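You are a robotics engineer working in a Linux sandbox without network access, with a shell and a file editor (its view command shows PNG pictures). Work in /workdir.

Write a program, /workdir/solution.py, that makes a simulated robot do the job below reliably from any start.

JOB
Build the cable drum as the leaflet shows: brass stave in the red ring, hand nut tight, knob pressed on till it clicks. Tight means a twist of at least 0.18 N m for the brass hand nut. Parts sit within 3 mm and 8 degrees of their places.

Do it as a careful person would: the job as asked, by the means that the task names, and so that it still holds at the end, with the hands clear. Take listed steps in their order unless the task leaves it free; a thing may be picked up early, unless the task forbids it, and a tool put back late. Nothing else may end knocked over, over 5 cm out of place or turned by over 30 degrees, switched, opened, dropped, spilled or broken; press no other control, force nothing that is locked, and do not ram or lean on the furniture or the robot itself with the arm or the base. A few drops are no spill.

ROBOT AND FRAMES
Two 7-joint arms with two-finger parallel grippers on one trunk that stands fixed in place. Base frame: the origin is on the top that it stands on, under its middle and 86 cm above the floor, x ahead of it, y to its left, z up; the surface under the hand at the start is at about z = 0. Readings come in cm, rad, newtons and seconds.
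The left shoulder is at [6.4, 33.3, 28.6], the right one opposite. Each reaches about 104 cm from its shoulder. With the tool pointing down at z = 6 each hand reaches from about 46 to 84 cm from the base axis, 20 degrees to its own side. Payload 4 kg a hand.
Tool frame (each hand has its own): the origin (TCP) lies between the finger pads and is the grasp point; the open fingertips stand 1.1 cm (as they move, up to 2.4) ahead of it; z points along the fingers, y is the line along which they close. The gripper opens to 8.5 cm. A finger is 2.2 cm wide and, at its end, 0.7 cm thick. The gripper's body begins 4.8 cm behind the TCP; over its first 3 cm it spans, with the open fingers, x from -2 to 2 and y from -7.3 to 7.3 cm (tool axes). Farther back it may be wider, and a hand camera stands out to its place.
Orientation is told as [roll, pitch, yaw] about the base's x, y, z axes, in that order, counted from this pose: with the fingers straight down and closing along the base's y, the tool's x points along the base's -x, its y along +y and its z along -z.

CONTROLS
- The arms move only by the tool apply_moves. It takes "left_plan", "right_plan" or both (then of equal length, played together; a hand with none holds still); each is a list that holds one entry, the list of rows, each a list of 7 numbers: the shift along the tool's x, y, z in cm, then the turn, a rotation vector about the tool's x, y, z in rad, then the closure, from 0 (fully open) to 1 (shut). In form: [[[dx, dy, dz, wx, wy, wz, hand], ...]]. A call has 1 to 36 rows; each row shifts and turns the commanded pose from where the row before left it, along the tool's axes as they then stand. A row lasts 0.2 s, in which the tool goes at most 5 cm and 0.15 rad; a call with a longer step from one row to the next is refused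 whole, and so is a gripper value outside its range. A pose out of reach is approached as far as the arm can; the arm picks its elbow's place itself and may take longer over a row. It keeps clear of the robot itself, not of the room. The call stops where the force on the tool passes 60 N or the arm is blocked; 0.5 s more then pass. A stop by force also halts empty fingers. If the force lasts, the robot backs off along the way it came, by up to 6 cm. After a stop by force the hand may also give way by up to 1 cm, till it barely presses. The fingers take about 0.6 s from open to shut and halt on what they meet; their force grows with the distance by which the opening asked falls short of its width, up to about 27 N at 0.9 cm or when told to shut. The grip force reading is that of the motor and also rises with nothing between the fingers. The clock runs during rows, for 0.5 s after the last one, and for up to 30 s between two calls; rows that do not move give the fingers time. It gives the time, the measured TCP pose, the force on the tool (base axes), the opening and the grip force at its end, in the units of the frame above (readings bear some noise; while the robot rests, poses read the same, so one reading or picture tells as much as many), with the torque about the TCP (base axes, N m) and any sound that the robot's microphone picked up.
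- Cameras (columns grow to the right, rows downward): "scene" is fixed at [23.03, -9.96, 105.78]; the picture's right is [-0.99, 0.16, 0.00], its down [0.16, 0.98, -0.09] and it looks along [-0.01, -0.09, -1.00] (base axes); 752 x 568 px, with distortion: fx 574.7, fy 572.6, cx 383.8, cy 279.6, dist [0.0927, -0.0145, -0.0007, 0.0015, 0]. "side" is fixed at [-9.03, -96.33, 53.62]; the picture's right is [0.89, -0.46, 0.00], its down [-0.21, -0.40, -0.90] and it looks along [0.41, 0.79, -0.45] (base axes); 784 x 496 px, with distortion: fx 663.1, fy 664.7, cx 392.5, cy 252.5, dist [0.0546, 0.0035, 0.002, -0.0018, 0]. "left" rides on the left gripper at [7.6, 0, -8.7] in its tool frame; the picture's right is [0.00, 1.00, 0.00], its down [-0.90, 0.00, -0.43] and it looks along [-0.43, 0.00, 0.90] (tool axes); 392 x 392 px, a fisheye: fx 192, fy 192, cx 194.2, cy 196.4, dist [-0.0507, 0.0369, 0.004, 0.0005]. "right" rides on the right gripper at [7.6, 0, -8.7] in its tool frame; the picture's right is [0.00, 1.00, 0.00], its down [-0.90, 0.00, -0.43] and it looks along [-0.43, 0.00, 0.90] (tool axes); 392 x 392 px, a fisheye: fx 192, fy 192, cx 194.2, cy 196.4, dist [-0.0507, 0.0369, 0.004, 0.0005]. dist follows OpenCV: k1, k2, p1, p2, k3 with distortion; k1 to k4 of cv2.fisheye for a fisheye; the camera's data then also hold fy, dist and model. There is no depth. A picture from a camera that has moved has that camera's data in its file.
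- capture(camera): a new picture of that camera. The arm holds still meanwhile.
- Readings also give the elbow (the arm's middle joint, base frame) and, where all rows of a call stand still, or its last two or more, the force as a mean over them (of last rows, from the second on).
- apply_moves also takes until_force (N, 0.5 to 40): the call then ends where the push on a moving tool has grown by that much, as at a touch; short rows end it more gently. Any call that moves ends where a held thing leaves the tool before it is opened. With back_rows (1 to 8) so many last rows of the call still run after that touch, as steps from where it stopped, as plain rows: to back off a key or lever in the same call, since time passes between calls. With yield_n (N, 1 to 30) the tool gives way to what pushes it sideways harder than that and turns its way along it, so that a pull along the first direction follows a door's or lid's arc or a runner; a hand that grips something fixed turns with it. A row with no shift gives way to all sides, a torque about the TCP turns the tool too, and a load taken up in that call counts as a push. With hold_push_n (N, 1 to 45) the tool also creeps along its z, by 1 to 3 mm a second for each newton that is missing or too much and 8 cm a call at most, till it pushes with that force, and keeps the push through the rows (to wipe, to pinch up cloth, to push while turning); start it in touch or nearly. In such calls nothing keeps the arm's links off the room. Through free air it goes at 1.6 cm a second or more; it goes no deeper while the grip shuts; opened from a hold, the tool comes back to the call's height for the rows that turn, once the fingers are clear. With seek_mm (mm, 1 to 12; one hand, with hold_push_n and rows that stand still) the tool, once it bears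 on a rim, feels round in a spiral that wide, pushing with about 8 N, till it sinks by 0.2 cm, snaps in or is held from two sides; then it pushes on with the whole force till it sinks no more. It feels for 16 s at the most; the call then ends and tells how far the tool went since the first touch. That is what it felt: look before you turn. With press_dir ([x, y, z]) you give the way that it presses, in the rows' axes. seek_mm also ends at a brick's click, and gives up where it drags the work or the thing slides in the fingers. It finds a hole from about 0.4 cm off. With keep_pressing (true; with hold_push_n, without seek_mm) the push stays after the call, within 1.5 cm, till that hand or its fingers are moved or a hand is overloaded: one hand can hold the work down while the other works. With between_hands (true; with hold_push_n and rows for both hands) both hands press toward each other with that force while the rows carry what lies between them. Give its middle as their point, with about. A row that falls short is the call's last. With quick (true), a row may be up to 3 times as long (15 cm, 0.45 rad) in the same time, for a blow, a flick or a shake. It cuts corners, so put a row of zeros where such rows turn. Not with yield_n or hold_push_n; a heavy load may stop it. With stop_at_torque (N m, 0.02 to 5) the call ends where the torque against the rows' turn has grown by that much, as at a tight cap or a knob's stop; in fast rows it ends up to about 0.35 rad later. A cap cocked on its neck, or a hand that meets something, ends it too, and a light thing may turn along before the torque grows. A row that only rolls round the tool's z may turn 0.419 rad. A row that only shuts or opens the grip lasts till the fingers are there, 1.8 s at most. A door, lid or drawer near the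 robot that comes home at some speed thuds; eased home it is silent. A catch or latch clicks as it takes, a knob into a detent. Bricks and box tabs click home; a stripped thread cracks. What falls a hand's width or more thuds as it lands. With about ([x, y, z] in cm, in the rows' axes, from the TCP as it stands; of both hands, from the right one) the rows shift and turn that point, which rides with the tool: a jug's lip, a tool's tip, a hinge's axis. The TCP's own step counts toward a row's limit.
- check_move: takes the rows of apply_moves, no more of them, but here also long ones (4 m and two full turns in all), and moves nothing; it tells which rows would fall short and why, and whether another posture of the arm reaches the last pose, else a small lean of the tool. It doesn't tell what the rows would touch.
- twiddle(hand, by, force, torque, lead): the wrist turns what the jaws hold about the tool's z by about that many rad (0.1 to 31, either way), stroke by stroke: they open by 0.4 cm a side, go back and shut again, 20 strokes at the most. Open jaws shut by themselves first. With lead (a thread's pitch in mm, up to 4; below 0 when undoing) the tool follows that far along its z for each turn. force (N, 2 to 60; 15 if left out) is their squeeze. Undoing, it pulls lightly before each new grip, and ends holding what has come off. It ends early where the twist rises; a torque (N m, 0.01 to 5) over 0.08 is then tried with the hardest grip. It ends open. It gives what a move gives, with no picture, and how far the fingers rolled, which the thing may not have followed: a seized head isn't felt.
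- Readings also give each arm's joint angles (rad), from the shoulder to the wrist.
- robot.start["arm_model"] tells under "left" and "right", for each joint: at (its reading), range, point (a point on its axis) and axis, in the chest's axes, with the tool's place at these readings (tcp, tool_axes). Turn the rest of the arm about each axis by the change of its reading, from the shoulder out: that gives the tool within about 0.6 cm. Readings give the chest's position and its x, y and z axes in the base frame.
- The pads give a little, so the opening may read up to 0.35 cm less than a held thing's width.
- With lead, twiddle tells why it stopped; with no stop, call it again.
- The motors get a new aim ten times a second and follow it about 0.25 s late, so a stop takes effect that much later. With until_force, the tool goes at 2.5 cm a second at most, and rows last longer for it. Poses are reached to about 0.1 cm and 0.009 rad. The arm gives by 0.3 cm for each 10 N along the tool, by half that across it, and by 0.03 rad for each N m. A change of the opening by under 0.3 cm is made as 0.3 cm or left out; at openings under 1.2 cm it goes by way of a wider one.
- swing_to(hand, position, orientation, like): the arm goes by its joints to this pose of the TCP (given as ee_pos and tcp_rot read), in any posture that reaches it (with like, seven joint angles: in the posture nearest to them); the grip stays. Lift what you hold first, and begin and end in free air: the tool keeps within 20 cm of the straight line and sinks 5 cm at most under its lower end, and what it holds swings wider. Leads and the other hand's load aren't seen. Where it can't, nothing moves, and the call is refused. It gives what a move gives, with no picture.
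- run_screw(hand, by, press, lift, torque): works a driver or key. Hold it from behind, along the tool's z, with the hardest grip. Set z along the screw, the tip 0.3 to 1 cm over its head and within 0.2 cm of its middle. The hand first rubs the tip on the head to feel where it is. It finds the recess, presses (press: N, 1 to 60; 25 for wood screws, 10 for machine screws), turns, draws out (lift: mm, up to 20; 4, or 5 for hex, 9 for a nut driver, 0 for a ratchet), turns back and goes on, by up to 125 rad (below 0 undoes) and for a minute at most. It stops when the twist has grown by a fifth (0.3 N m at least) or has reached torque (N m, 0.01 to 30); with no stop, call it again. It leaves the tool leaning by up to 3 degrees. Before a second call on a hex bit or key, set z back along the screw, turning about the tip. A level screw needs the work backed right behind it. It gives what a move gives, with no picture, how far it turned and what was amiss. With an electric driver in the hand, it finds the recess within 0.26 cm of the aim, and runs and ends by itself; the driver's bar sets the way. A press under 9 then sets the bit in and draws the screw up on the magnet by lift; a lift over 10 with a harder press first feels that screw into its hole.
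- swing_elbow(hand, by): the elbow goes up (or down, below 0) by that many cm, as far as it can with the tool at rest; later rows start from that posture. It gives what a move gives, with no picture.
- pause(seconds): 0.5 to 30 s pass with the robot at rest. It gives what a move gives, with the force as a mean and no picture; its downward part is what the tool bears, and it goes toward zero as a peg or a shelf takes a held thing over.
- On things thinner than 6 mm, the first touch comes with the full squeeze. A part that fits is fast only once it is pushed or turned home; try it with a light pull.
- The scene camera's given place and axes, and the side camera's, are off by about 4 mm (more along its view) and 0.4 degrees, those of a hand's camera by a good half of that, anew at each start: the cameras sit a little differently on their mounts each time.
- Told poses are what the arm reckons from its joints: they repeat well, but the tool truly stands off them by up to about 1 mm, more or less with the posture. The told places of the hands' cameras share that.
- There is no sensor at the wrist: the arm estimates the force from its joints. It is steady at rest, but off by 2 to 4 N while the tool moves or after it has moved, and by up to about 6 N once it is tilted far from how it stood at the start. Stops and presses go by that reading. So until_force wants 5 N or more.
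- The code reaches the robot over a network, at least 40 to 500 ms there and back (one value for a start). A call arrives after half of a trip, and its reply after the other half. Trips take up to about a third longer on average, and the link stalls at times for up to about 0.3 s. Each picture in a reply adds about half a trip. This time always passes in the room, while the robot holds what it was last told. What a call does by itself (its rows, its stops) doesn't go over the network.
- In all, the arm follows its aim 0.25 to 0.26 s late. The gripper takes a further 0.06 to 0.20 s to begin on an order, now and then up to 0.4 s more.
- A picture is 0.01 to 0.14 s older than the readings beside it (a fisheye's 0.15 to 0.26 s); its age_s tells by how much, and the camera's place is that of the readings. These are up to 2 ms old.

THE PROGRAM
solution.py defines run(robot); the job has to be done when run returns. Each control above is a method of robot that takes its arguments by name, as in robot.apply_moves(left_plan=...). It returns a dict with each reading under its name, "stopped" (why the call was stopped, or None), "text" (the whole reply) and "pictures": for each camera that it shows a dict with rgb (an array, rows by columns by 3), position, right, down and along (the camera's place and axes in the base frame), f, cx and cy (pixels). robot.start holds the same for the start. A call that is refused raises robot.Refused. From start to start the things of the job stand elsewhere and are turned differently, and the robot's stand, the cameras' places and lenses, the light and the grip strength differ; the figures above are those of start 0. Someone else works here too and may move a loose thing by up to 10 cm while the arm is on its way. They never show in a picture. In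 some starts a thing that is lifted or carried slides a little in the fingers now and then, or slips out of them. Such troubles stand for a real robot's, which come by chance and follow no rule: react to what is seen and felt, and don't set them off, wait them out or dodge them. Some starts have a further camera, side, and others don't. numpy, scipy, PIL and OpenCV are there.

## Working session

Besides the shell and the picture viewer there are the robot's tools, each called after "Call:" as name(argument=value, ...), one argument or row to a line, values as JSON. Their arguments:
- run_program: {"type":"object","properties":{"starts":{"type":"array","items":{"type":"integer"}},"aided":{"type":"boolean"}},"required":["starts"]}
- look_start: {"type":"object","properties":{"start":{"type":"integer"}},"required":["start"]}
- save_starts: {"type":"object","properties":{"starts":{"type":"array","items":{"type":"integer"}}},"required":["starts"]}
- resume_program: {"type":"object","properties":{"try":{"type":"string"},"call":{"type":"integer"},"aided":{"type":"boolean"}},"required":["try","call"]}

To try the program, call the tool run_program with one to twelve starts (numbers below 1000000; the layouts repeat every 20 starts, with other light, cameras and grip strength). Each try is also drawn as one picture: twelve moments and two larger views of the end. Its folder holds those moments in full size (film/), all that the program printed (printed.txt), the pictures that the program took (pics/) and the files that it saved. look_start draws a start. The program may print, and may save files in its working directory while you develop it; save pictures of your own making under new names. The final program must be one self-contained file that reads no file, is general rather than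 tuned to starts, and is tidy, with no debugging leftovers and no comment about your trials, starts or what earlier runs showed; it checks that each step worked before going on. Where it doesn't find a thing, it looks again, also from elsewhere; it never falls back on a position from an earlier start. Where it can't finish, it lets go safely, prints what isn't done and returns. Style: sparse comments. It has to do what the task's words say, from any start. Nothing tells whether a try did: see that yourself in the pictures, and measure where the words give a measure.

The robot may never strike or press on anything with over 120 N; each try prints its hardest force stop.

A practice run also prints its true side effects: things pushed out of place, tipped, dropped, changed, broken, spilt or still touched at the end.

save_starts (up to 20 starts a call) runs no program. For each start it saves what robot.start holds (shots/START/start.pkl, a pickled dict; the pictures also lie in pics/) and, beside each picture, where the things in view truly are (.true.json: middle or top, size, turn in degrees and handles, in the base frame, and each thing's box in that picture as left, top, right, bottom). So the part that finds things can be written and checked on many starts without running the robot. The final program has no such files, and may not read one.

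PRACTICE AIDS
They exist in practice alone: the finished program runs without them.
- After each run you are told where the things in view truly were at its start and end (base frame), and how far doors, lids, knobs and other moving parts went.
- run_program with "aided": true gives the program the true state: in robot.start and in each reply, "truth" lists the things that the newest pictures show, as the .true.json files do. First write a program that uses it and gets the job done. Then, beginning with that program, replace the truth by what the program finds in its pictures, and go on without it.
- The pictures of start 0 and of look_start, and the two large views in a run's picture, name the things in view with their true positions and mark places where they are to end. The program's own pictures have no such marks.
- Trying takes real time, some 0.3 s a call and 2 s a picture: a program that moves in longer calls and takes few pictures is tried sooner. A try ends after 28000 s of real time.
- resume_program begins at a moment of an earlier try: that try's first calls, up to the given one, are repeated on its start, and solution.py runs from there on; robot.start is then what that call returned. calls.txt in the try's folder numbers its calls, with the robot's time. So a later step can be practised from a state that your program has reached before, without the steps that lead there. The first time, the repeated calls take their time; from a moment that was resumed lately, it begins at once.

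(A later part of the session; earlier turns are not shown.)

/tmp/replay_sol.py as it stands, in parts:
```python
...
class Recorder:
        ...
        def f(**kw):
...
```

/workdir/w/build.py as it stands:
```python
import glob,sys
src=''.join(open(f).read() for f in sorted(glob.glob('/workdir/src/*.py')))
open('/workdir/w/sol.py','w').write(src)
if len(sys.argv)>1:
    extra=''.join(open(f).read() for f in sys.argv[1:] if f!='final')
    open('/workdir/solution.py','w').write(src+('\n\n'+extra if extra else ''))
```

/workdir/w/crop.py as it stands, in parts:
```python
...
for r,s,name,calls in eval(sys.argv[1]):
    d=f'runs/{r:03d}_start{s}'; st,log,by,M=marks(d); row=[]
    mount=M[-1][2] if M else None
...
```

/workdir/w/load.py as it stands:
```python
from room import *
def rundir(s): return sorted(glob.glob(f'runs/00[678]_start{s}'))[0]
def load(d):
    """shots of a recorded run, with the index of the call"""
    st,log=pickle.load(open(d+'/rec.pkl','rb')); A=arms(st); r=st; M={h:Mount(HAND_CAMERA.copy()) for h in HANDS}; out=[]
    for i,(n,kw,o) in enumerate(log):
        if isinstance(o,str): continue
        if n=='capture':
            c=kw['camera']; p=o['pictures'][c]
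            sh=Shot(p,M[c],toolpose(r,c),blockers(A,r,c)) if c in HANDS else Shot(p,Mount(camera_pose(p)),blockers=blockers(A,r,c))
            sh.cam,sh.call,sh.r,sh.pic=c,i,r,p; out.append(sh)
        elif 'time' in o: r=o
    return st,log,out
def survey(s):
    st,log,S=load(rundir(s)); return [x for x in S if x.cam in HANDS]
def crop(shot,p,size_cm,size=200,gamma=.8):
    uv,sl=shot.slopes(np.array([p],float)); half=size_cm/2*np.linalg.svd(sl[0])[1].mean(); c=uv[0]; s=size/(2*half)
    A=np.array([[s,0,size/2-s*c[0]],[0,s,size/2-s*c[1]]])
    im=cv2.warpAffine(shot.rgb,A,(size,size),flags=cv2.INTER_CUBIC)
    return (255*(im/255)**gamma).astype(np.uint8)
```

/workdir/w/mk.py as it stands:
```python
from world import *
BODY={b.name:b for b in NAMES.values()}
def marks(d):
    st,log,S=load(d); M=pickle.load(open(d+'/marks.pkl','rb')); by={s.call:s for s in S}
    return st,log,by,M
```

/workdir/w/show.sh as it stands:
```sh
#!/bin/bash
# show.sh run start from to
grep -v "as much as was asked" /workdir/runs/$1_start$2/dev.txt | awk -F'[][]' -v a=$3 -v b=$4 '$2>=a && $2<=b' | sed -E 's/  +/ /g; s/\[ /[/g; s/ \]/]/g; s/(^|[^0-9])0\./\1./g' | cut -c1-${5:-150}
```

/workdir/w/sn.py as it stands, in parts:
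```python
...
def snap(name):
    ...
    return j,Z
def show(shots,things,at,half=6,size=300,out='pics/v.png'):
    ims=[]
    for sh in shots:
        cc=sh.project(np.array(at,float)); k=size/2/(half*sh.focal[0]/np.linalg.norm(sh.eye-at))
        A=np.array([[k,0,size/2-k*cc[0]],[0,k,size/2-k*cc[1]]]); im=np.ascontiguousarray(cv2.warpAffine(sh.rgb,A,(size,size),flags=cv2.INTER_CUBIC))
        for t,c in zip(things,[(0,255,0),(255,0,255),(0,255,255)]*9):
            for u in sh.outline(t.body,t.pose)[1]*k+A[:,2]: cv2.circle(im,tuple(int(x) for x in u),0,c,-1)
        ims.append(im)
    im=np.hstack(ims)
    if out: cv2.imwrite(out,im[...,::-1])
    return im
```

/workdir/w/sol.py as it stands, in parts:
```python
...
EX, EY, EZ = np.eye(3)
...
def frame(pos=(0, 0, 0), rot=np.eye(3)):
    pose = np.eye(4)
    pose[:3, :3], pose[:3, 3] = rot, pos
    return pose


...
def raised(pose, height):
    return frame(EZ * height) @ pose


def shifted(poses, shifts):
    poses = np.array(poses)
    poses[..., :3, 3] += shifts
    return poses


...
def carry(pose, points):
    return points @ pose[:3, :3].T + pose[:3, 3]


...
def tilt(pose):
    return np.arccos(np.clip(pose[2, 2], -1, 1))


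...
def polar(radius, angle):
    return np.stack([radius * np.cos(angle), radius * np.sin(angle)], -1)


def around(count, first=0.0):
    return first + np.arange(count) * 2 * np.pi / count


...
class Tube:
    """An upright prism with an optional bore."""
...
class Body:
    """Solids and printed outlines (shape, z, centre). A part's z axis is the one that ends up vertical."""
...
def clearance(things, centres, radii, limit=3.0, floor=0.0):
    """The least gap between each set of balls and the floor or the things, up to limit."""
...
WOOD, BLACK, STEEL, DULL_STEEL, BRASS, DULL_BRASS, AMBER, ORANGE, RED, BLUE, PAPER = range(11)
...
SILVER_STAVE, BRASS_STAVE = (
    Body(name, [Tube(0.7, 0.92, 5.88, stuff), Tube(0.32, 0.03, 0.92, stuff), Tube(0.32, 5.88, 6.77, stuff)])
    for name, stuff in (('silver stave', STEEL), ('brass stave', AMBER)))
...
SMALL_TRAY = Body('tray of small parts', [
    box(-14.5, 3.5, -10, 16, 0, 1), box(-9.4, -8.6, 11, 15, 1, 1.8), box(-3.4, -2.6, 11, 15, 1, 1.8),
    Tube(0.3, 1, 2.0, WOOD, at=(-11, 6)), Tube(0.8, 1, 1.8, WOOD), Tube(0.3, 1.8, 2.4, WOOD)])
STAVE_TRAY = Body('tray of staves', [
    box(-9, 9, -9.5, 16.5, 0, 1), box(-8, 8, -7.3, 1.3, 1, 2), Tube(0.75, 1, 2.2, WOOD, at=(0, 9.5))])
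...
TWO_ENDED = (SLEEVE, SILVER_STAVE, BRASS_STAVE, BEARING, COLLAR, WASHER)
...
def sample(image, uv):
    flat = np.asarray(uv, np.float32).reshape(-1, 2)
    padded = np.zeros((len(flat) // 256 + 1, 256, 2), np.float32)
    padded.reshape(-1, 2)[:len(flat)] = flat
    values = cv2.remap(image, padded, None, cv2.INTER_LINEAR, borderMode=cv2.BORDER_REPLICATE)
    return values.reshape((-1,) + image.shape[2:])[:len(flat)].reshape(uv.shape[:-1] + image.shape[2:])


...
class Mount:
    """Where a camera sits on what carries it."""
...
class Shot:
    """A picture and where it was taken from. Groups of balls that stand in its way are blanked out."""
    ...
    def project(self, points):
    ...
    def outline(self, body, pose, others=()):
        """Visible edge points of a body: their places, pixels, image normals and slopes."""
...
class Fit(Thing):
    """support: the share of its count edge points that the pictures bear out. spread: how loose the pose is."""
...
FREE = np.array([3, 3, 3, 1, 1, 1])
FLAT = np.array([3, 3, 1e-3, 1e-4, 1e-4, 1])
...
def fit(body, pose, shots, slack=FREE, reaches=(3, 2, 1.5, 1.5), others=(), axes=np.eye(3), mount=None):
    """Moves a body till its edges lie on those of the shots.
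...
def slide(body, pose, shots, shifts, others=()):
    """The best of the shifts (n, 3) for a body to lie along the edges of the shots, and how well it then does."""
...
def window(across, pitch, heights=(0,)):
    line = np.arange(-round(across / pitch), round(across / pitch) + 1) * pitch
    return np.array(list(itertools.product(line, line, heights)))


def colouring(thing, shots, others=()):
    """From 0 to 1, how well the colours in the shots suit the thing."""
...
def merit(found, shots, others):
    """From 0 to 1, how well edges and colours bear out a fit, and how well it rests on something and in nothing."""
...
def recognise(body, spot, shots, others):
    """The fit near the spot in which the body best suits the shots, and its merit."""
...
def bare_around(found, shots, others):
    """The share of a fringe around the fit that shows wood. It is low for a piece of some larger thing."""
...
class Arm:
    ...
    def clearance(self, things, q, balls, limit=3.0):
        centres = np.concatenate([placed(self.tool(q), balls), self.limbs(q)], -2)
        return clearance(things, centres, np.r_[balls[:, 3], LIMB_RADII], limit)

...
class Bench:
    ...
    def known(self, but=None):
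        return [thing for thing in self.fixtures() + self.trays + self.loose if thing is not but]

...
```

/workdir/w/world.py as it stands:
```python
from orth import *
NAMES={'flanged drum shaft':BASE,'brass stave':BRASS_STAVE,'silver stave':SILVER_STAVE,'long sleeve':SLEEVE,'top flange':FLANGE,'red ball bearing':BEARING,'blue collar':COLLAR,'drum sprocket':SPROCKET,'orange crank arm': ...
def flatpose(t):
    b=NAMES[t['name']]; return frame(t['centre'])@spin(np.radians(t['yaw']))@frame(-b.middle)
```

```bash
cd /workdir; for d in runs/012_* runs/013_*; do grep "drum d" $d/dev.txt | grep dyaw | awk -v d=${d#runs/} '{y=$NF; if (y>1.5||y<-1.5) {n++; if(n<=2) s=s" "$1":"y}} END{printf "%s %d/%d%s; ", d, n, NR, s}'; done; echo; grep -h "load d" runs/012_*/dev.txt | awk '{for(i=1;i<=NF;i++) if($i=="sup") print $(i+1)}' | sort -n | awk '{a[NR]=$1} END{for(p=0;p<=20;p++) printf "%s ", a[int(NR*p/200)+1]; print "med", a[int(NR/2)], NR}'; grep -H "load d" runs/012_*/dev.txt runs/013_*/dev.txt | grep -E "sup 0\.([012]|3[0-5])" | grep -v "013_start22/dev.txt:.\(59\|6\)" | sed -E 's/  +/ /g; s/\[ /[/g; s/ \]/]/g; s/(^|[^0-9])0\./\1./g; s/runs.//; s/.dev.txt//; s/load d.*sup//' | cut -c1-100 | head -40
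```

```text
012_start0 2/52 [413]:-3.2 [433]:-3.2; 012_start10 1/51 [50]:-1.6; 012_start12 0/53; 012_start13 0/52; 012_start14 2/71 [531]:2.4 [550]:2.4; 012_start15 1/40 [57]:1.6; 012_start16 1/6 [48]:1.6; 012_start17 0/51; 012_start18 2/68 [496]:1.9 [516]:1.9; 012_start19 0/54; 012_start3 0/53; 012_start7 0/0; 013_start21 2/43 [47]:3.2 [50]:1.6; 013_start22 0/84; 013_start24 1/46 [64]:1.6; 013_start25 0/47; 013_start26 4/52 [568]:-7.1 [571]:-9.8; 013_start27 0/45; 013_start29 1/75 [83]:5.0; 013_start33 0/54; 013_start35 0/45; 013_start36 93/93 [67]:-5.7 [70]:-10.4; 
0.26 0.35 0.37 0.38 0.39 0.40 0.42 0.42 0.42 0.43 0.43 0.43 0.43 0.44 0.44 0.44 0.45 0.45 0.45 0.45 0.45 med 0.58 339
012_start12:[362]  .35 | err [.09 .02 .28] tilt .1/4 dyaw .4
012_start12:[365]  .35 | err [.04 .04 .23] tilt .2/4 dyaw .9
012_start14:[105]  .26 | err [-.02 -. -.04] tilt .2/0
013_start22:[202]  .28 | err [. .03 -.08] tilt .2/1
013_start22:[205]  .26 | err [-.04 -. -.1] tilt .0/1
013_start22:[437]  .34 | err [.11 .02 -.02] tilt .4/1
013_start22:[452]  .34 | err [.06 .04 -.01] tilt .3/0
013_start22:[472]  .35 | err [.14 -.01 -.08] tilt .3/1
013_start22:[492]  .32 | err [.06 -.03 -.06] tilt .1/1
013_start22:[497]  .33 | err [.06 .05 -.11] tilt .3/1
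013_start22:[736]  .33 | err [.08 -.03 -.16] tilt .4/23
013_start24:[322]  .34 | err [.92 .02 -.44] tilt .2/22
013_start24:[590]  .23 | err [.16 .15 .04] tilt .4/10 dyaw .4
013_start25:[343]  .32 | err [.01 . .02] tilt .3/0 dyaw -.2
013_start27:[632]  .35 | err [.25 .04 1.34] tilt .2/172 dyaw .2
013_start27:[635]  .35 | err [.31 .08 1.42] tilt .2/172 dyaw .5
013_start29:[270]  .33 | err [.01 .43 -.14] tilt .1/1
013_start29:[553]  .35 | err [-.06 -.02 .04] tilt .3/0 dyaw -.3
013_start29:[556]  .35 | err [-.06 .07 .05] tilt .3/0 dyaw .3
013_start29:[656]  .24 | err [.25 .2 -.] tilt .3/0
013_start29:[659]  .24 | err [.31 .21 -.03] tilt .2/0
013_start29:[664]  .24 | err [.24 .23 .01] tilt .2/0
013_start29:[669]  .24 | err [.25 .26 -.03] tilt .2/1
013_start29:[674]  .24 | err [.31 .24 -.06] tilt .0/1
013_start29:[679]  .25 | err [.27 .18 -.01] tilt .0/1
013_start29:[684]  .24 | err [.29 .21 -.04] tilt .4/2
013_start29:[689]  .28 | err [.27 .26 -.11] tilt .1/1
013_start29:[694]  .28 | err [.25 .23 -.09] tilt .4/2
013_start29:[699]  .26 | err [.31 .22 -.06] tilt .1/2
013_start29:[704]  .25 | err [.32 .17 -.11] tilt .4/2
013_start29:[709]  .23 | err [.32 .17 -.05] tilt .1/2
013_start29:[714]  .21 | err [.24 .17 -.07] tilt .2/2
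013_start36:[432]  .32 | err [.06 .18 -.02] tilt .5/0
013_start36:[442]  .33 | err [.05 .09 .] tilt .2/0
```

```bash
cd /workdir; w/show.sh 013 27 559 640 130 | grep -v "drum d"; echo; w/show.sh 013 29 640 662 130| grep -v "drum d"; echo; w/show.sh 013 24 305 335 130 | grep -v "drum d"; echo;  w/show.sh 013 24 560 600 130 | grep -v "drum d"
```

```text
[559] find sprocket .40 [22.77 -37.96 1.65] | err [.07 -.06 -.05] tilt .0/0 dyaw -29.8 2
[559] FOUND sprocket [22.77 -37.96 1.65] from [22.66 -37.86 4.26] | err [.07 -.06 -.05] tilt .0/0 dyaw -29.8
[559] TAKE sprocket [22.77 -37.96 1.65] tilt 0 cost 4.8 lean -30 w 2.6/4.4 right t 1282.6
[563] part d [.05 .02 .] merit .39 sup .56 | err [.12 -.04 -.05] tilt .0/0 dyaw -29.9
[566] part d [-.02 . .] merit .32 sup .57 | err [.1 -.04 -.05] tilt .0/0 dyaw -29.9
[566] TROUBLE the sprocket does not lie as was thought (merit .32 gap 4.44)
[567] TAKE sprocket [22.8 -37.94 1.65] tilt 0 cost 5.1 lean -30 w 2.6/4.4 right t 1294.8
[571] part d [.02 . .] merit .35 sup .52 | err [.12 -.03 -.05] tilt .0/0 dyaw .2
[574] part d [-.03 -.04 -.] merit .26 sup .56 | err [.09 -.07 -.05] tilt .0/0 dyaw .5
[578] held gap 2.56
[581] load d [.03 . -.02] [. .1 -.] sup .45 | err [.05 .08 .04] tilt .2/0 dyaw .4
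[584] load d [-.01 .02 .] [. .1 -.] sup .48 | err [.11 .05 -.01] tilt .3/0 dyaw .4
[586] down to [-.01 .03 .03] F [1.5 -.9 2.3] 
[596] seated sprocket True dz -.06 merit .51; higher dz .26 merit .49 | err [. -.03 -.11] tilt .1/0 dyaw -.7
[596] TAKE crank arm [40.61 -42.49 2.87] tilt 9 cost 3.8 lean 0 w 2.4/4.2 right t 1338.5
[601] part d [-. .05 -.01] merit .59 sup .64 | err [.11 .06 -.04] tilt 8.3/7 dyaw -1.3
[604] part d [-.03 .03 -.02] merit .50 sup .62 | err [.08 .09 -.06] tilt 7.4/7 dyaw -1.0
[608] DROP crank arm [40.12 -42.75 8.26]
[611] TROUBLE the hand was stopped on its way up: injected slip (merit .50 gap .0)
[618] find crank arm .52 [37.12 -44.69 2.45] | err [-.08 .01 1.45] tilt .0/172 dyaw -2.0 2
[618] FOUND crank arm [37.12 -44.69 2.45] from [40.12 -42.74 8.24] | err [-.08 .01 1.45] tilt .0/172 dyaw -2.0
[618] TAKE crank arm [37.12 -44.69 2.45] tilt 0 cost 4.0 lean 0 w 2.4/4.2 right t 1380.5
[622] part d [-.04 .33 .] merit .52 sup .56 | err [-.12 .35 1.45] tilt .0/172 dyaw -.1
[625] part d [.09 -.18 -.] merit .42 sup .50 | err [-.04 .16 1.45] tilt .0/172 dyaw -.1
[629] held gap 2.32
[632] load d [. . .] [. . .] sup .35 | err [.25 .04 1.34] tilt .2/172 dyaw .2
[635] load d [. . .] [. . .] sup .35 | err [.31 .08 1.42] tilt .2/172 dyaw .5
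[637] down to [-.11 .01 -.3] F [.5 -.1 5.3] NO STOP

[641] seated washer True dz .28 merit .66; higher dz .28 merit .66 | err [-.05 -.12 .08] tilt .0/7
[641] TAKE hand nut [28.93 5.44 1.8] tilt 0 cost .8 lean 0 w 3.2/5.0 left t 1366.5
[646] part d [.22 -. -.] merit .27 sup .47 | err [.15 -.06 -.] tilt .0/0
[649] part d [.14 .01 .] merit .19 sup .27 | err [.29 -.06 -.] tilt .0/0
[653] held gap 3.2
[656] load d [. . .] [. . .] sup .24 | err [.25 .2 -.] tilt .3/0
[659] load d [. . .] [. . .] sup .24 | err [.31 .21 -.03] tilt .2/0
[661] down to [-.01 .01 1.28] F [.3 -2.9 2.1] 

[308] part d [.04 -.04 -.] merit .39 sup .63 | err [.44 -.73 .06] tilt 22.3/0
[311] part d [.07 -.01 -.] merit .29 sup .51 | err [.51 -.75 .06] tilt 23.6/0
[315] held gap 1.34
[319] load d [-.04 .07 -.01] [. . .] sup .37 | err [.88 -.01 -.44] tilt .2/22
[322] load d [. . .] [. . .] sup .34 | err [.92 .02 -.44] tilt .2/22
[324] down to [-.02 .06 .25] F [-1.8 -1. .2] 
[328] seated silver stave True dz -.39 merit .40; higher dz .32 merit .35 | err [-1.28 .4 1.41] tilt .0/90
[328] TAKE silver stave [41.48 41.24 4.5] tilt 0 cost 2.3 lean -15 w 1.4/3.2 left t 695.1
[332] part d [-.29 -.45 -.] merit .36 sup .59 | err [-.11 -.01 -.] tilt .0/0
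[332] TROUBLE the silver stave does not lie as was thought (merit .36 gap 3.23)
[332] TAKE silver stave [41.19 40.79 4.5] tilt 0 cost 2.4 lean 0 w 1.4/3.2 left t 703.1

[562] load d [-. -. -.] [. . .] sup .41 | err [-.03 .08 .04] tilt .1/0 dyaw .3
[564] down to [-. .01 .02] F [. -.3 1.4] 
[568] seated sprocket True dz -.02 merit .58; higher dz -.01 merit .58 | err [-.05 .01 -.07] tilt .0/0 dyaw -.3
[568] TAKE crank arm [15.56 17.26 2.45] tilt 0 cost 5.1 lean -30 w 2.4/4.2 left t 1084.3
[572] part d [-.07 -.01 -.] merit .45 sup .52 | err [-.01 .05 -.05] tilt .0/0 dyaw -.0
[575] part d [-. .02 -.] merit .33 sup .45 | err [-.01 .07 -.05] tilt .0/0 dyaw -.2
[579] held gap 2.27
[582] load d [.02 .02 -.01] [.2 .2 .3] sup .51 | err [.02 .05 -.01] tilt .3/0 dyaw -1.2
[585] load d [.31 .03 -.18] [-.1 -. -.2] sup .42 | err [. . .06] tilt .2/1 dyaw -.5
[587] down to [-.02 .03 .54] F [-.3 -2.9 .2] 
[590] load d [. . .] [. . .] sup .23 | err [.16 .15 .04] tilt .4/10 dyaw .4
[592] down to [.09 . -.12] F [.1 -1.7 1.4] 
[596] seated crank arm True dz -.16 merit .59; higher dz .69 merit .36 | err [.05 .06 -.35] tilt 6.8/10 dyaw -.1
[596] TAKE washer [18.57 6.96 2.] tilt 0 cost 3.4 lean 15 w 2.6/4.4 left t 1122.9
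[600] part d [.05 .03 .] merit .52 sup .71 | err [.02 .08 .] tilt .0/0
```

```bash
cd /workdir; export OMP_NUM_THREADS=1; cat > w/p2.py <<'E'
from mk import *
# p2.py "[(run,start,[calls])]": overlay of the marks made at these calls
rows=[]
for r,s,calls in eval(sys.argv[1]):
    st,log,by,M=marks(f'runs/{r:03d}_start{s}'); ims=[]
    for c in calls:
        ms=[m for m in M if m[1]==c-1 and m[0]!='drum']; m=ms[-1]; sh=by[c-1]; sh.mount.pose=m[2]; nm,pose=m[3][0]; b=BODY[nm]; at=carry(pose,b.middle)
        size=300; cc=sh.project(at); k=size/2/((b.reach+1.5)*192/np.linalg.norm(sh.eye-at))
        A=np.array([[k,0,size/2-k*cc[0]],[0,k,size/2-k*cc[1]]]); im=np.ascontiguousarray(cv2.warpAffine(sh.rgb,A,(size,size),flags=cv2.INTER_CUBIC)); raw=im.copy()
        for u in sh.outline(b,pose)[1]*k+A[:,2]: cv2.circle(im,tuple(int(x) for x in u),1,(0,255,0),-1)
        cv2.putText(im,f'{s}:{c} {m[0]}',(3,14),0,.5,(255,255,0),1); ims+=[raw,im]
    while len(ims)<6: ims.append(np.zeros((300,300,3),np.uint8))
    rows.append(np.hstack(ims))
cv2.imwrite('pics/v.png',np.vstack(rows)[...,::-1])
E
python3 w/p2.py "[(13,29,[646,649,656]),(13,24,[311,322,328])]"; cat /tmp/s?.log
```

```text
27 end at 318: asked swing_to
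33 end at 236: asked apply_moves
24 end at 158: asked swing_to
36 end at 150: asked apply_moves
```

View /workdir/pics/v.png

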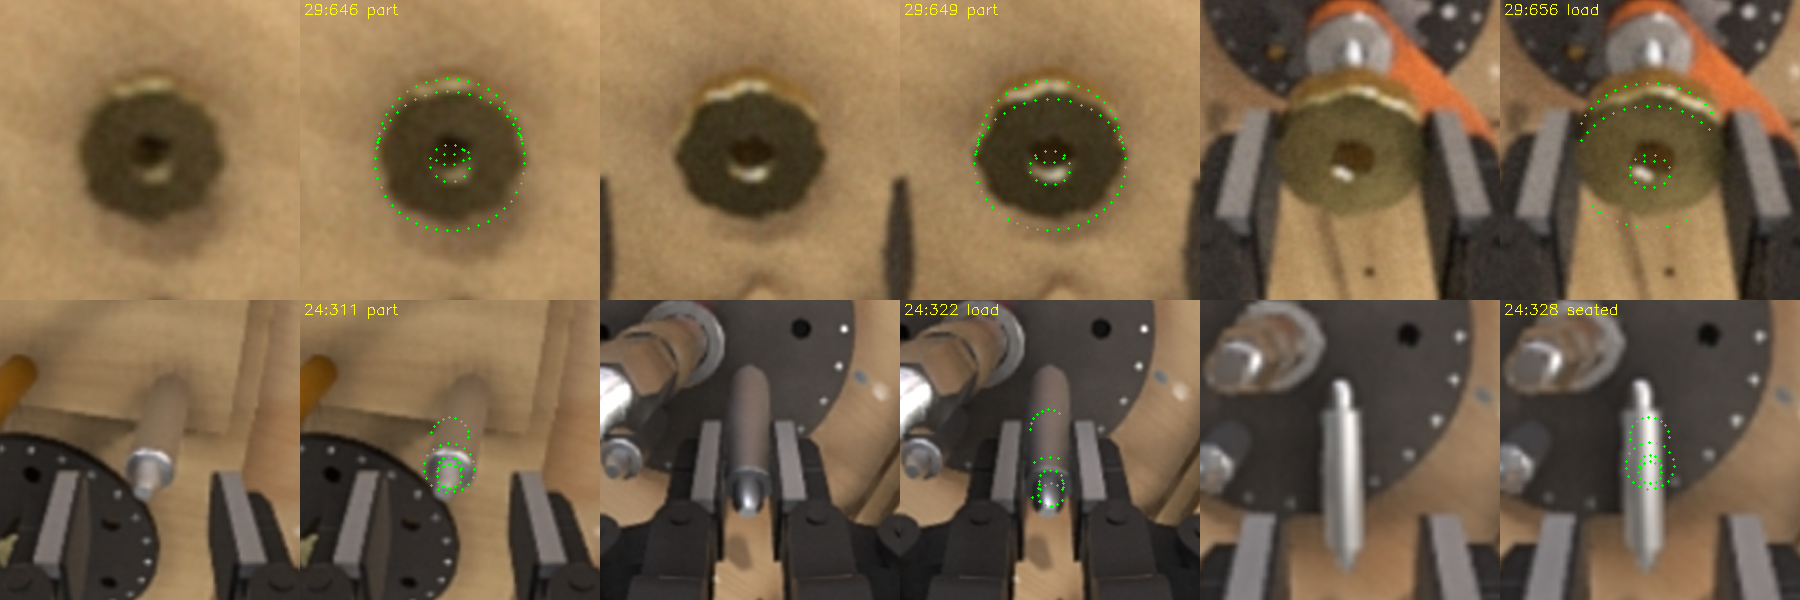

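```bash
cd /workdir; export OMP_NUM_THREADS=1; cat w/orth.py | head -20; cat w/rec.py | head -50; cat /tmp/s?.log; ps aux | grep snap.py | head; for k in "part d" "load d"; do cat runs/012_*/dev.txt runs/013_*/dev.txt | awk -v k="$k" '/TAKE/{n=$3} index($0,k)&&/err/{s=$0; sub(/.*err \[ */,"",s); sub(/\].*/,"",s); split(s,a," "); e=sqrt(a[1]^2+a[2]^2); c[n]++; q[n]+=e; if(e>.18)b[n]++; if(e>.28)w[n]++} END{for(n in c) printf "%s n%d mean %.2f >.18:%d >.28:%d; ", n,c[n],q[n]/c[n],b[n],w[n]; print ""}'; done
```

```text
from load import *
CAL=pickle.load(open('w/cal.pkl','rb'))
def csurvey(s):
    S=survey(s); S[0].mount.pose=CAL[s][0].copy(); return S
def ortho(S,pose,x,y,z,pitch=0.05,best=2):
    X,Y=np.meshgrid(np.arange(*x,pitch),np.arange(*y,pitch)[::-1]); P=carry(pose,np.stack([X,Y,X*0+z],-1)).reshape(-1,3)
    tot=np.zeros((len(P),3));w=np.zeros(len(P))+1e-30
    for sh in S:
        d=sh.eye-P; r=np.linalg.norm(d,axis=1); k=sh.shows(P)*(d[:,2]/r/r*25)**12
        tot+=sample(sh.rgb.astype(np.float32),sh.project(P))*k[:,None]; w+=k
    return (255*(tot/w[:,None]/255).clip(0,1)**.8).reshape(X.shape+(3,)).astype(np.uint8)
def tr(s,name): return [t for t in truth(s) if name in t['name']]
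import pickle as _pickle, time as _time
class Recorder:
    def __init__(s,robot):
        s._r=robot; s.start=robot.start; s.Refused=robot.Refused; s.log=[]; s.t0=_time.time(); s.spent=0; s.truth=robot.start.get('truth')
    def __getattr__(s,name):
        def f(**kw):
            t=_time.time()
            try: o=getattr(s._r,name)(**kw)
            except s.Refused as ex:
                s.log.append((name,kw,str(ex))); raise
            s.spent+=_time.time()-t
            if o.get('truth'): s.truth=o['truth']
            s.log.append((name,kw,o)); return o
        return f
    def save(s):
        _pickle.dump((s.start,s.log),open('rec.pkl','wb'))
        T=[o['time'] for _,_,o in s.log if isinstance(o,dict) and 'time' in o]
        print('calls',len(s.log),'sim',T[-1:] ,'real %.0f robot %.0f'%(_time.time()-s.t0,s.spent),'clock',_time.strftime('%H:%M:%S',_time.gmtime(s.t0)))
27 end at 318: asked swing_to
33 end at 236: asked apply_moves
24 end at 158: asked swing_to
36 end at 150: asked apply_moves
agent     6915  0.0  0.0   4320  2692 ?        S    23:38   0:00 grep snap.py
sprocket n50 mean 0.07 >.18:2 >.28:2; washer n44 mean 0.08 >.18:3 >.28:0; hand n44 mean 0.09 >.18:5 >.28:4; bearing n52 mean 0.07 >.18:3 >.28:0; knob n66 mean 0.14 >.18:15 >.28:6; crank n53 mean 0.12 >.18:10 >.28:3; top n46 mean 0.07 >.18:2 >.28:0; silver n240 mean 0.10 >.18:26 >.28:12; collar n47 mean 0.06 >.18:2 >.28:0; brass n45 mean 0.09 >.18:5 >.28:4; sleeve n56 mean 0.12 >.18:8 >.28:4; 
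sprocket n36 mean 0.07 >.18:0 >.28:0; washer n41 mean 0.09 >.18:1 >.28:0; hand n45 mean 0.15 >.18:15 >.28:13; bearing n55 mean 0.08 >.18:1 >.28:0; knob n50 mean 0.11 >.18:7 >.28:4; crank n44 mean 0.17 >.18:11 >.28:8; top n35 mean 0.08 >.18:3 >.28:0; silver n289 mean 0.12 >.18:36 >.28:25; collar n67 mean 0.09 >.18:6 >.28:0; brass n47 mean 0.19 >.18:13 >.28:13; sleeve n51 mean 0.08 >.18:3 >.28:0; 
```

```bash
cd /workdir; export OMP_NUM_THREADS=1; cat > w/p3.py <<'E'
from mk import *
# collects the close shots of parts and loads with their true poses
out=[]
for d in sorted(glob.glob('runs/01[23]_start*')):
    st,log,by,M=marks(d)
    for m in M:
        if m[0] not in('part','load','seated') or m[1] not in by: continue
        sh=by[m[1]]; nm,pose=m[3][0]; b=BODY[nm]; T=[t for t in log[m[1]][2].get('truth',[]) if NAMES.get(t['name']) is b]
        if not T: continue
        mid=carry(pose,b.middle); t=min(T,key=lambda t:np.linalg.norm(mid-t['centre']))
        drum=[x for x in M if x[0]=='drum' and x[1]<=m[1]]
        out.append(dict(d=d[5:],call=m[1]+1,tag=m[0],name=nm,pose=pose,truth=t,pic=log[m[1]][2]['pictures'][sh.cam],carrier=sh.carrier,mount=m[2],clear=np.packbits(sh.clear),prior=m[3][1][1] if m[0]=='load' else None,drum=drum[-1][3][0][1] if drum else None,nsolids=m[4]))
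pickle.dump(out,open('snaps/close.pkl','wb')); print(len(out))
E
python3 w/p3.py; cat > w/cl.py <<'E'
from sn import *
C=pickle.load(open('snaps/close.pkl','rb'))
def shot(c):
    s=Shot(c['pic'],Mount(c['mount']),c['carrier']); s.clear=np.unpackbits(c['clear'])[:392*392].reshape(392,392); return s
E
cat > w/p4.py <<'E'
from cl import *
rows=[]
for c in [c for c in C if c['name']=='hand nut' and c['tag']=='part' and c['truth']['tilt']<2][1::2][:12]:
    s=shot(c); at=np.array(c['truth']['centre'])+.8*EZ; L=np.arange(-2.2,2.2,.02); P=at+np.stack([*np.meshgrid(L,L),np.zeros((220,220))],-1)[:220,:220]
    im=sample(s.rgb.astype(np.float32),s.project(P.reshape(-1,3)).reshape(220,220,2)); im=(255*(im/255)**.7).astype(np.uint8).copy()
    for r in(1.4,1.6): 
        for u in polar(r/.02,around(36))+110: cv2.circle(im,tuple(int(x) for x in u),0,(0,255,0),-1)
    rows.append(im)
cv2.imwrite('pics/v.png',np.vstack([np.hstack(rows[:6]),np.hstack(rows[6:12])])[...,::-1])
E
python3 w/p4.py
```

```text
1787
```

View /workdir/pics/v.png

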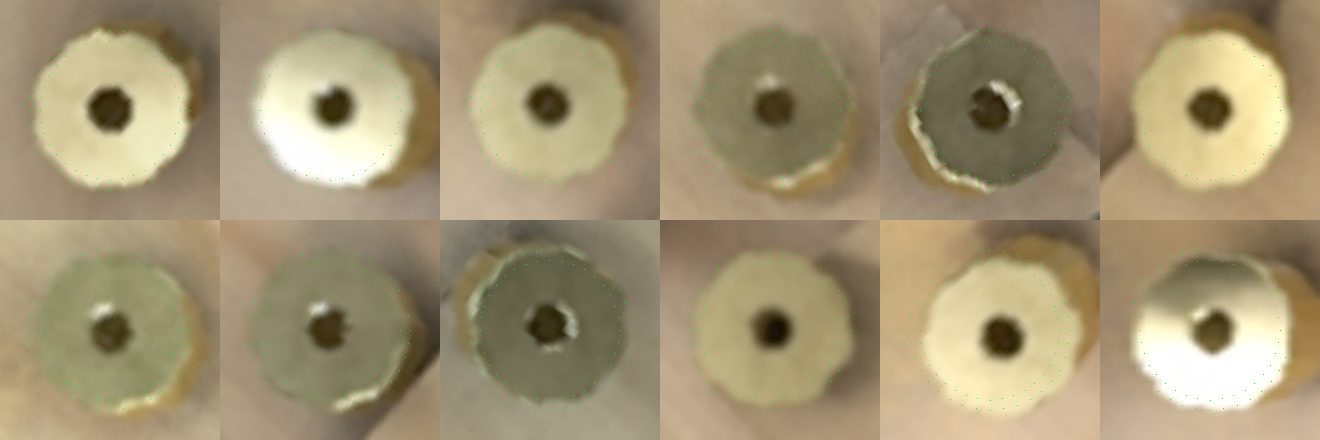

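```bash
cd /workdir; export OMP_NUM_THREADS=1; cat > w/p5.py <<'E'
from cl import *
rng=np.random.default_rng(0)
def nut(r): return Body('hand nut', [Tube(r, 0.65, 1.6, BRASS, 0.42), Tube(0.9, 0, 0.65, BRASS, 0.42)])
def truepose(c,b):
    t=c['truth']; tl=np.degrees(tilt(c['pose'])); tt=t['tilt']
    if b in TWO_ENDED: tl,tt=min(tl,180-tl),min(tt,180-tt)
    if abs(tl-tt)>2.5: return None
    return shifted(c['pose'],np.array(t['centre'])-carry(c['pose'],b.middle))
if __name__=='__main__':
  for r in (1.57,1.53,1.49):
    b=nut(r); E=[]; rng=np.random.default_rng(0)
    for c in C:
        if c['name']!='hand nut' or c['tag']=='seated': continue
        T=truepose(c,b)
        if T is None: continue
        s=shot(c)
        for k in range(3):
            p=shifted(T,np.r_[rng.normal(0,.12,2),0])
            f0=fit(b,p,[s],FLAT); f1=fit(b,slide(b,p,[s],window(.75,.15))[0],[s],FLAT); f2=fit(b,p,[s],FLAT,(5,3,2,1.5))
            F=[f0,f1,f2]; e=[np.linalg.norm((f.pose-T)[:2,3]) for f in F]; w=[merit(raised_:=Fit(b,raised(f.pose,0),f.support,0,0),[s],[]) for f in F]
            m=[np.sqrt(f.support*colouring(f,[s])) for f in F]
            E.append([c['tag']=='load']+e+[e[int(np.argmax(m[:2]))],f0.support])
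    E=np.array(E)
    for L in(0,1):
        A=E[E[:,0]==L]; print(r,'load' if L else 'part',len(A),'mean',A[:,1:5].mean(0).round(3),'>.2',(A[:,1:5]>.2).sum(0),'sup',np.percentile(A[:,5],[0,10,50]))
E
python3 w/p5.py
```

```text
1.57 part 132 mean [0.08 0.09 0.08 0.08] >.2 [ 8 10  6  7] sup [0.36 0.46 0.59]
1.57 load 129 mean [0.09 0.08 0.07 0.07] >.2 [11  6  6  6] sup [0.18 0.39 0.56]
1.53 part 132 mean [0.08 0.09 0.09 0.08] >.2 [7 9 8 7] sup [0.39 0.47 0.59]
1.53 load 129 mean [0.1  0.09 0.08 0.09] >.2 [12  6  6  6] sup [0.18 0.37 0.51]
1.49 part 132 mean [0.09 0.09 0.09 0.09] >.2 [7 6 6 6] sup [0.29 0.43 0.52]
1.49 load 129 mean [0.1  0.1  0.09 0.09] >.2 [13  9  8  8] sup [0.23 0.34 0.43]
```

```bash
cd /workdir; export OMP_NUM_THREADS=1; for d in runs/01[023]_start*; do awk -v d=${d#runs/} '/TAKE/{n=$3; lean=$0; sub(/.*lean /,"",lean); sub(/ .*/,"",lean); first=1; ez=0} /part d/&&/err/{s=$0; sub(/.*err \[ */,"",s); sub(/\].*/,"",s); split(s,a," "); ez=a[3]} /load d/&&/err/{s=$0; sub(/.*err \[ */,"",s); sub(/\].*/,"",s); split(s,a," "); t=$0; sub(/.*load d \[ */,"",t); sub(/\].*/,"",t); split(t,b," "); m=sqrt(b[1]^2+b[2]^2+b[3]^2); if ((a[3]-ez)^2>.04||m>.22) {u=$0; sub(/.*tilt /,"",u); if(c++<7) print d,$1,n,"lean",lean,"d",t,"err",s,u}; ez=a[3]} /down to/{ez=99; n="(after)"}' $d/dev.txt; done | grep -v after | sed -E 's/  +/ /g; s/(^|[^0-9])0\./\1./g; s/_start/_/' | head -50; cat /tmp/s?.log
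```

```text
010_1 [148] silver lean 0 d .37 .1 -.3 err -.43 .07 .31 2.7/1
010_10 [79] sleeve lean 30 d .22 . -.41 err -.02 .07 -.04 .1/1
010_10 [200] silver lean 15 d -1.44 .04 .54 err .58 -1.14 -.88 20.8/0
010_10 [204] silver lean 15 d . -.05 . err .22 -.85 -1.33 .1/21
010_11 [82] sleeve lean 30 d .17 -.04 -.47 err .03 -.05 -.01 .3/1
010_3 [149] silver lean -15 d -.24 .06 .26 err -.07 -.3 -.16 .4/0
010_3 [401] crank lean 0 d -.18 . .33 err -.1 -.1 -.39 1.8/0 dyaw -.1
010_3 [430] crank lean 30 d .46 . -.08 err .07 .06 -.08 13.7/15 dyaw -.0
010_4 [287] sprocket lean 15 d -.75 .07 .69 err .16 .58 -.92 25.9/0 dyaw 14.5
010_4 [353] washer lean 15 d -.31 .05 .49 err .21 .15 -.58 24.7/0
010_4 [359] washer lean 15 d .21 -.06 -.33 err -.05 -.01 -.2 9.8/25
010_4 [385] hand lean -15 d .24 .01 -.27 err .24 -.12 .22 2.8/0
010_5 [132] silver lean 0 d -.15 -. .24 err -.07 .24 -.25 .8/1
010_5 [298] sprocket lean 15 d -.14 .04 .36 err .1 .06 -.32 1.9/1 dyaw -16.7
010_7 [374] crank lean 0 d -.26 .01 .44 err -.2 -.02 -.44 2.4/0 dyaw -.5
010_8 [95] silver lean -15 d .31 .02 -.62 err .22 .39 .49 2.4/1
010_8 [343] crank lean 15 d -.1 .01 .38 err -.02 -.02 -.46 4.0/0 dyaw -.1
010_9 [72] silver lean 15 d -1.36 -.02 .29 err .69 .98 -.57 21.9/1
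012_10 [215] top lean 30 d -.07 -.06 -.04 err .16 -.01 .34 .2/1 dyaw -.1
012_12 [362] crank lean -15 d . . . err .09 .02 .28 .1/4 dyaw .4
012_3 [231] top lean 30 d -.08 -.05 -.05 err -.06 -.01 .34 .2/0 dyaw -.9
013_22 [110] sleeve lean 45 d -.03 -.25 -.03 err .19 . .16 .2/0
013_22 [163] silver lean -30 d -. -.24 . err .24 .23 -.12 .3/0
013_22 [225] silver lean 0 d -.06 -.26 -. err -.21 -.14 -.09 .3/0
013_22 [270] silver lean -15 d -.11 -.23 .03 err -.17 .21 -.09 .2/0
013_24 [319] silver lean 15 d -.04 .07 -.01 err .88 -.01 -.44 .2/22
013_24 [585] crank lean -30 d .31 .03 -.18 err . . .06 .2/1 dyaw -.5
013_26 [568] knob lean 75 d .02 .11 .08 err -.04 .04 -.15 .3/27
013_33 [569] knob lean -90 d -. .11 .05 err .06 -.01 -.1 .1/18
013_33 [606] knob lean -60 d -.02 .01 .03 err -.13 -.1 -.11 .2/19
27 end at 318: asked swing_to
33 end at 236: asked apply_moves
24 end at 158: asked swing_to
36 end at 150: asked apply_moves
```

```bash
cd /workdir; export OMP_NUM_THREADS=1; cat > w/p6.py <<'E'
from sn import *
def parts(f,shots,others):
    masked=[t for t in others if t.body not in (SMALL_TRAY,STAVE_TRAY)]; p,n,_=f.body.skin; g=clearance(others,carry(f.pose,p-.15*n)[:,None],0.)
    return f'{f.middle} t{np.degrees(tilt(f.pose)):.0f} merit {merit(f,shots,others):.2f} sup {f.support:.2f} lines {slide(f.body,f.pose,shots,np.zeros((1,3)),others)[1]:.2f} col {colouring(f,shots,others):.2f} out {np.mean(g>0):.2f} gap {g.min():.2f} bare {bare_around(f,shots,masked):.2f} n{f.count}'
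if __name__=='__main__':
    j,Z=snap('013_24_158'); others=j.known(); print(list(j.by)[-8:])
    for calls in ([149,152],[155,158],[149,152,155,158]):
        sh=[j.by[c] for c in calls]; f=fit(SILVER_STAVE,frame((53.2,47,1.1)),sh,FLAT,others=others); print(calls,parts(f,sh,others))
        f,w=recognise(SILVER_STAVE,np.array((53.2,47,1.)),sh,others); print('   rec',parts(f,sh,others),w)
    j,Z=snap('013_35_107'); others=j.known(); sh=list(j.by.values())[-4:]; print([s.eye for s in sh])
    f,w=recognise(SILVER_STAVE,np.array((47.8,30.2,1.)),sh,others); print('   rec',parts(f,sh,others),w)
    for k in range(4):
        f=fit(SILVER_STAVE,f.pose,sh,FREE,(4,3,2,1.5),others=others); print(parts(f,sh,others))
    j,Z=snap('013_27_318'); others=j.known(); sh=list(j.by.values())[-4:]
    f,w=recognise(BRASS_STAVE,np.array((30.9,-7,1.)),sh,others); print('   rec',parts(f,sh,others),w)
    for k in range(2):
        f=fit(BRASS_STAVE,f.pose,sh,FREE,(4,3,2,1.5),others=others); print(parts(f,sh,others))
E
python3 w/p6.py
```

```text
[124, 130, 135, 138, 149, 152, 155, 158]
[149, 152] [53.14 47.04  4.5 ] t0 merit 0.30 sup 0.54 lines 0.35 col 0.68 out 0.92 gap -0.47 bare 0.96 n96
   rec [52.92 46.69  4.39] t9 merit 0.34 sup 0.63 lines 0.37 col 0.68 out 0.92 gap -0.49 bare 0.96 n95 0.20147008831920613
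[155, 158] [53.06 47.    4.5 ] t0 merit 0.38 sup 0.67 lines 0.42 col 0.71 out 0.92 gap -0.47 bare 1.00 n178
   rec [53.12 47.02  4.37] t0 merit 0.38 sup 0.69 lines 0.40 col 0.71 out 0.92 gap -0.40 bare 1.00 n156 0.37869890874497897
[149, 152, 155, 158] [53.11 47.02  4.5 ] t0 merit 0.36 sup 0.59 lines 0.43 col 0.70 out 0.92 gap -0.47 bare 0.98 n275
   rec [53.13 47.03  4.37] t0 merit 0.37 sup 0.65 lines 0.42 col 0.71 out 0.92 gap -0.40 bare 0.98 n232 0.3717768698602473
[array([44.2 , 28.64, 23.79]), array([47.21, 33.74, 23.75]), array([50.56, 31.77, 24.45]), array([47.64, 26.7 , 24.42])]
   rec [47.65 30.16  1.69] t90 merit 0.24 sup 0.40 lines 0.26 col 0.55 out 1.00 gap 0.09 bare 0.92 n369 0.23905583858767515
[47.68 30.15  1.39] t83 merit 0.28 sup 0.39 lines 0.36 col 0.56 out 1.00 gap 0.06 bare 0.92 n331
[47.79 30.23  1.13] t75 merit 0.28 sup 0.45 lines 0.31 col 0.55 out 1.00 gap -0.06 bare 0.92 n379
[47.79 30.23  1.12] t75 merit 0.27 sup 0.44 lines 0.31 col 0.55 out 0.99 gap -0.06 bare 0.92 n379
[47.79 30.23  1.12] t75 merit 0.27 sup 0.44 lines 0.31 col 0.55 out 0.99 gap -0.07 bare 0.92 n379
   rec [30.97 -6.99  1.9 ] t90 merit 0.27 sup 0.53 lines 0.38 col 0.45 out 0.95 gap -0.27 bare 0.80 n318 0.2693094733635081
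[30.96 -6.97  1.72] t88 merit 0.24 sup 0.54 lines 0.34 col 0.45 out 0.91 gap -0.34 bare 0.78 n334
[30.96 -6.97  1.72] t88 merit 0.24 sup 0.54 lines 0.34 col 0.45 out 0.92 gap -0.31 bare 0.78 n333
```

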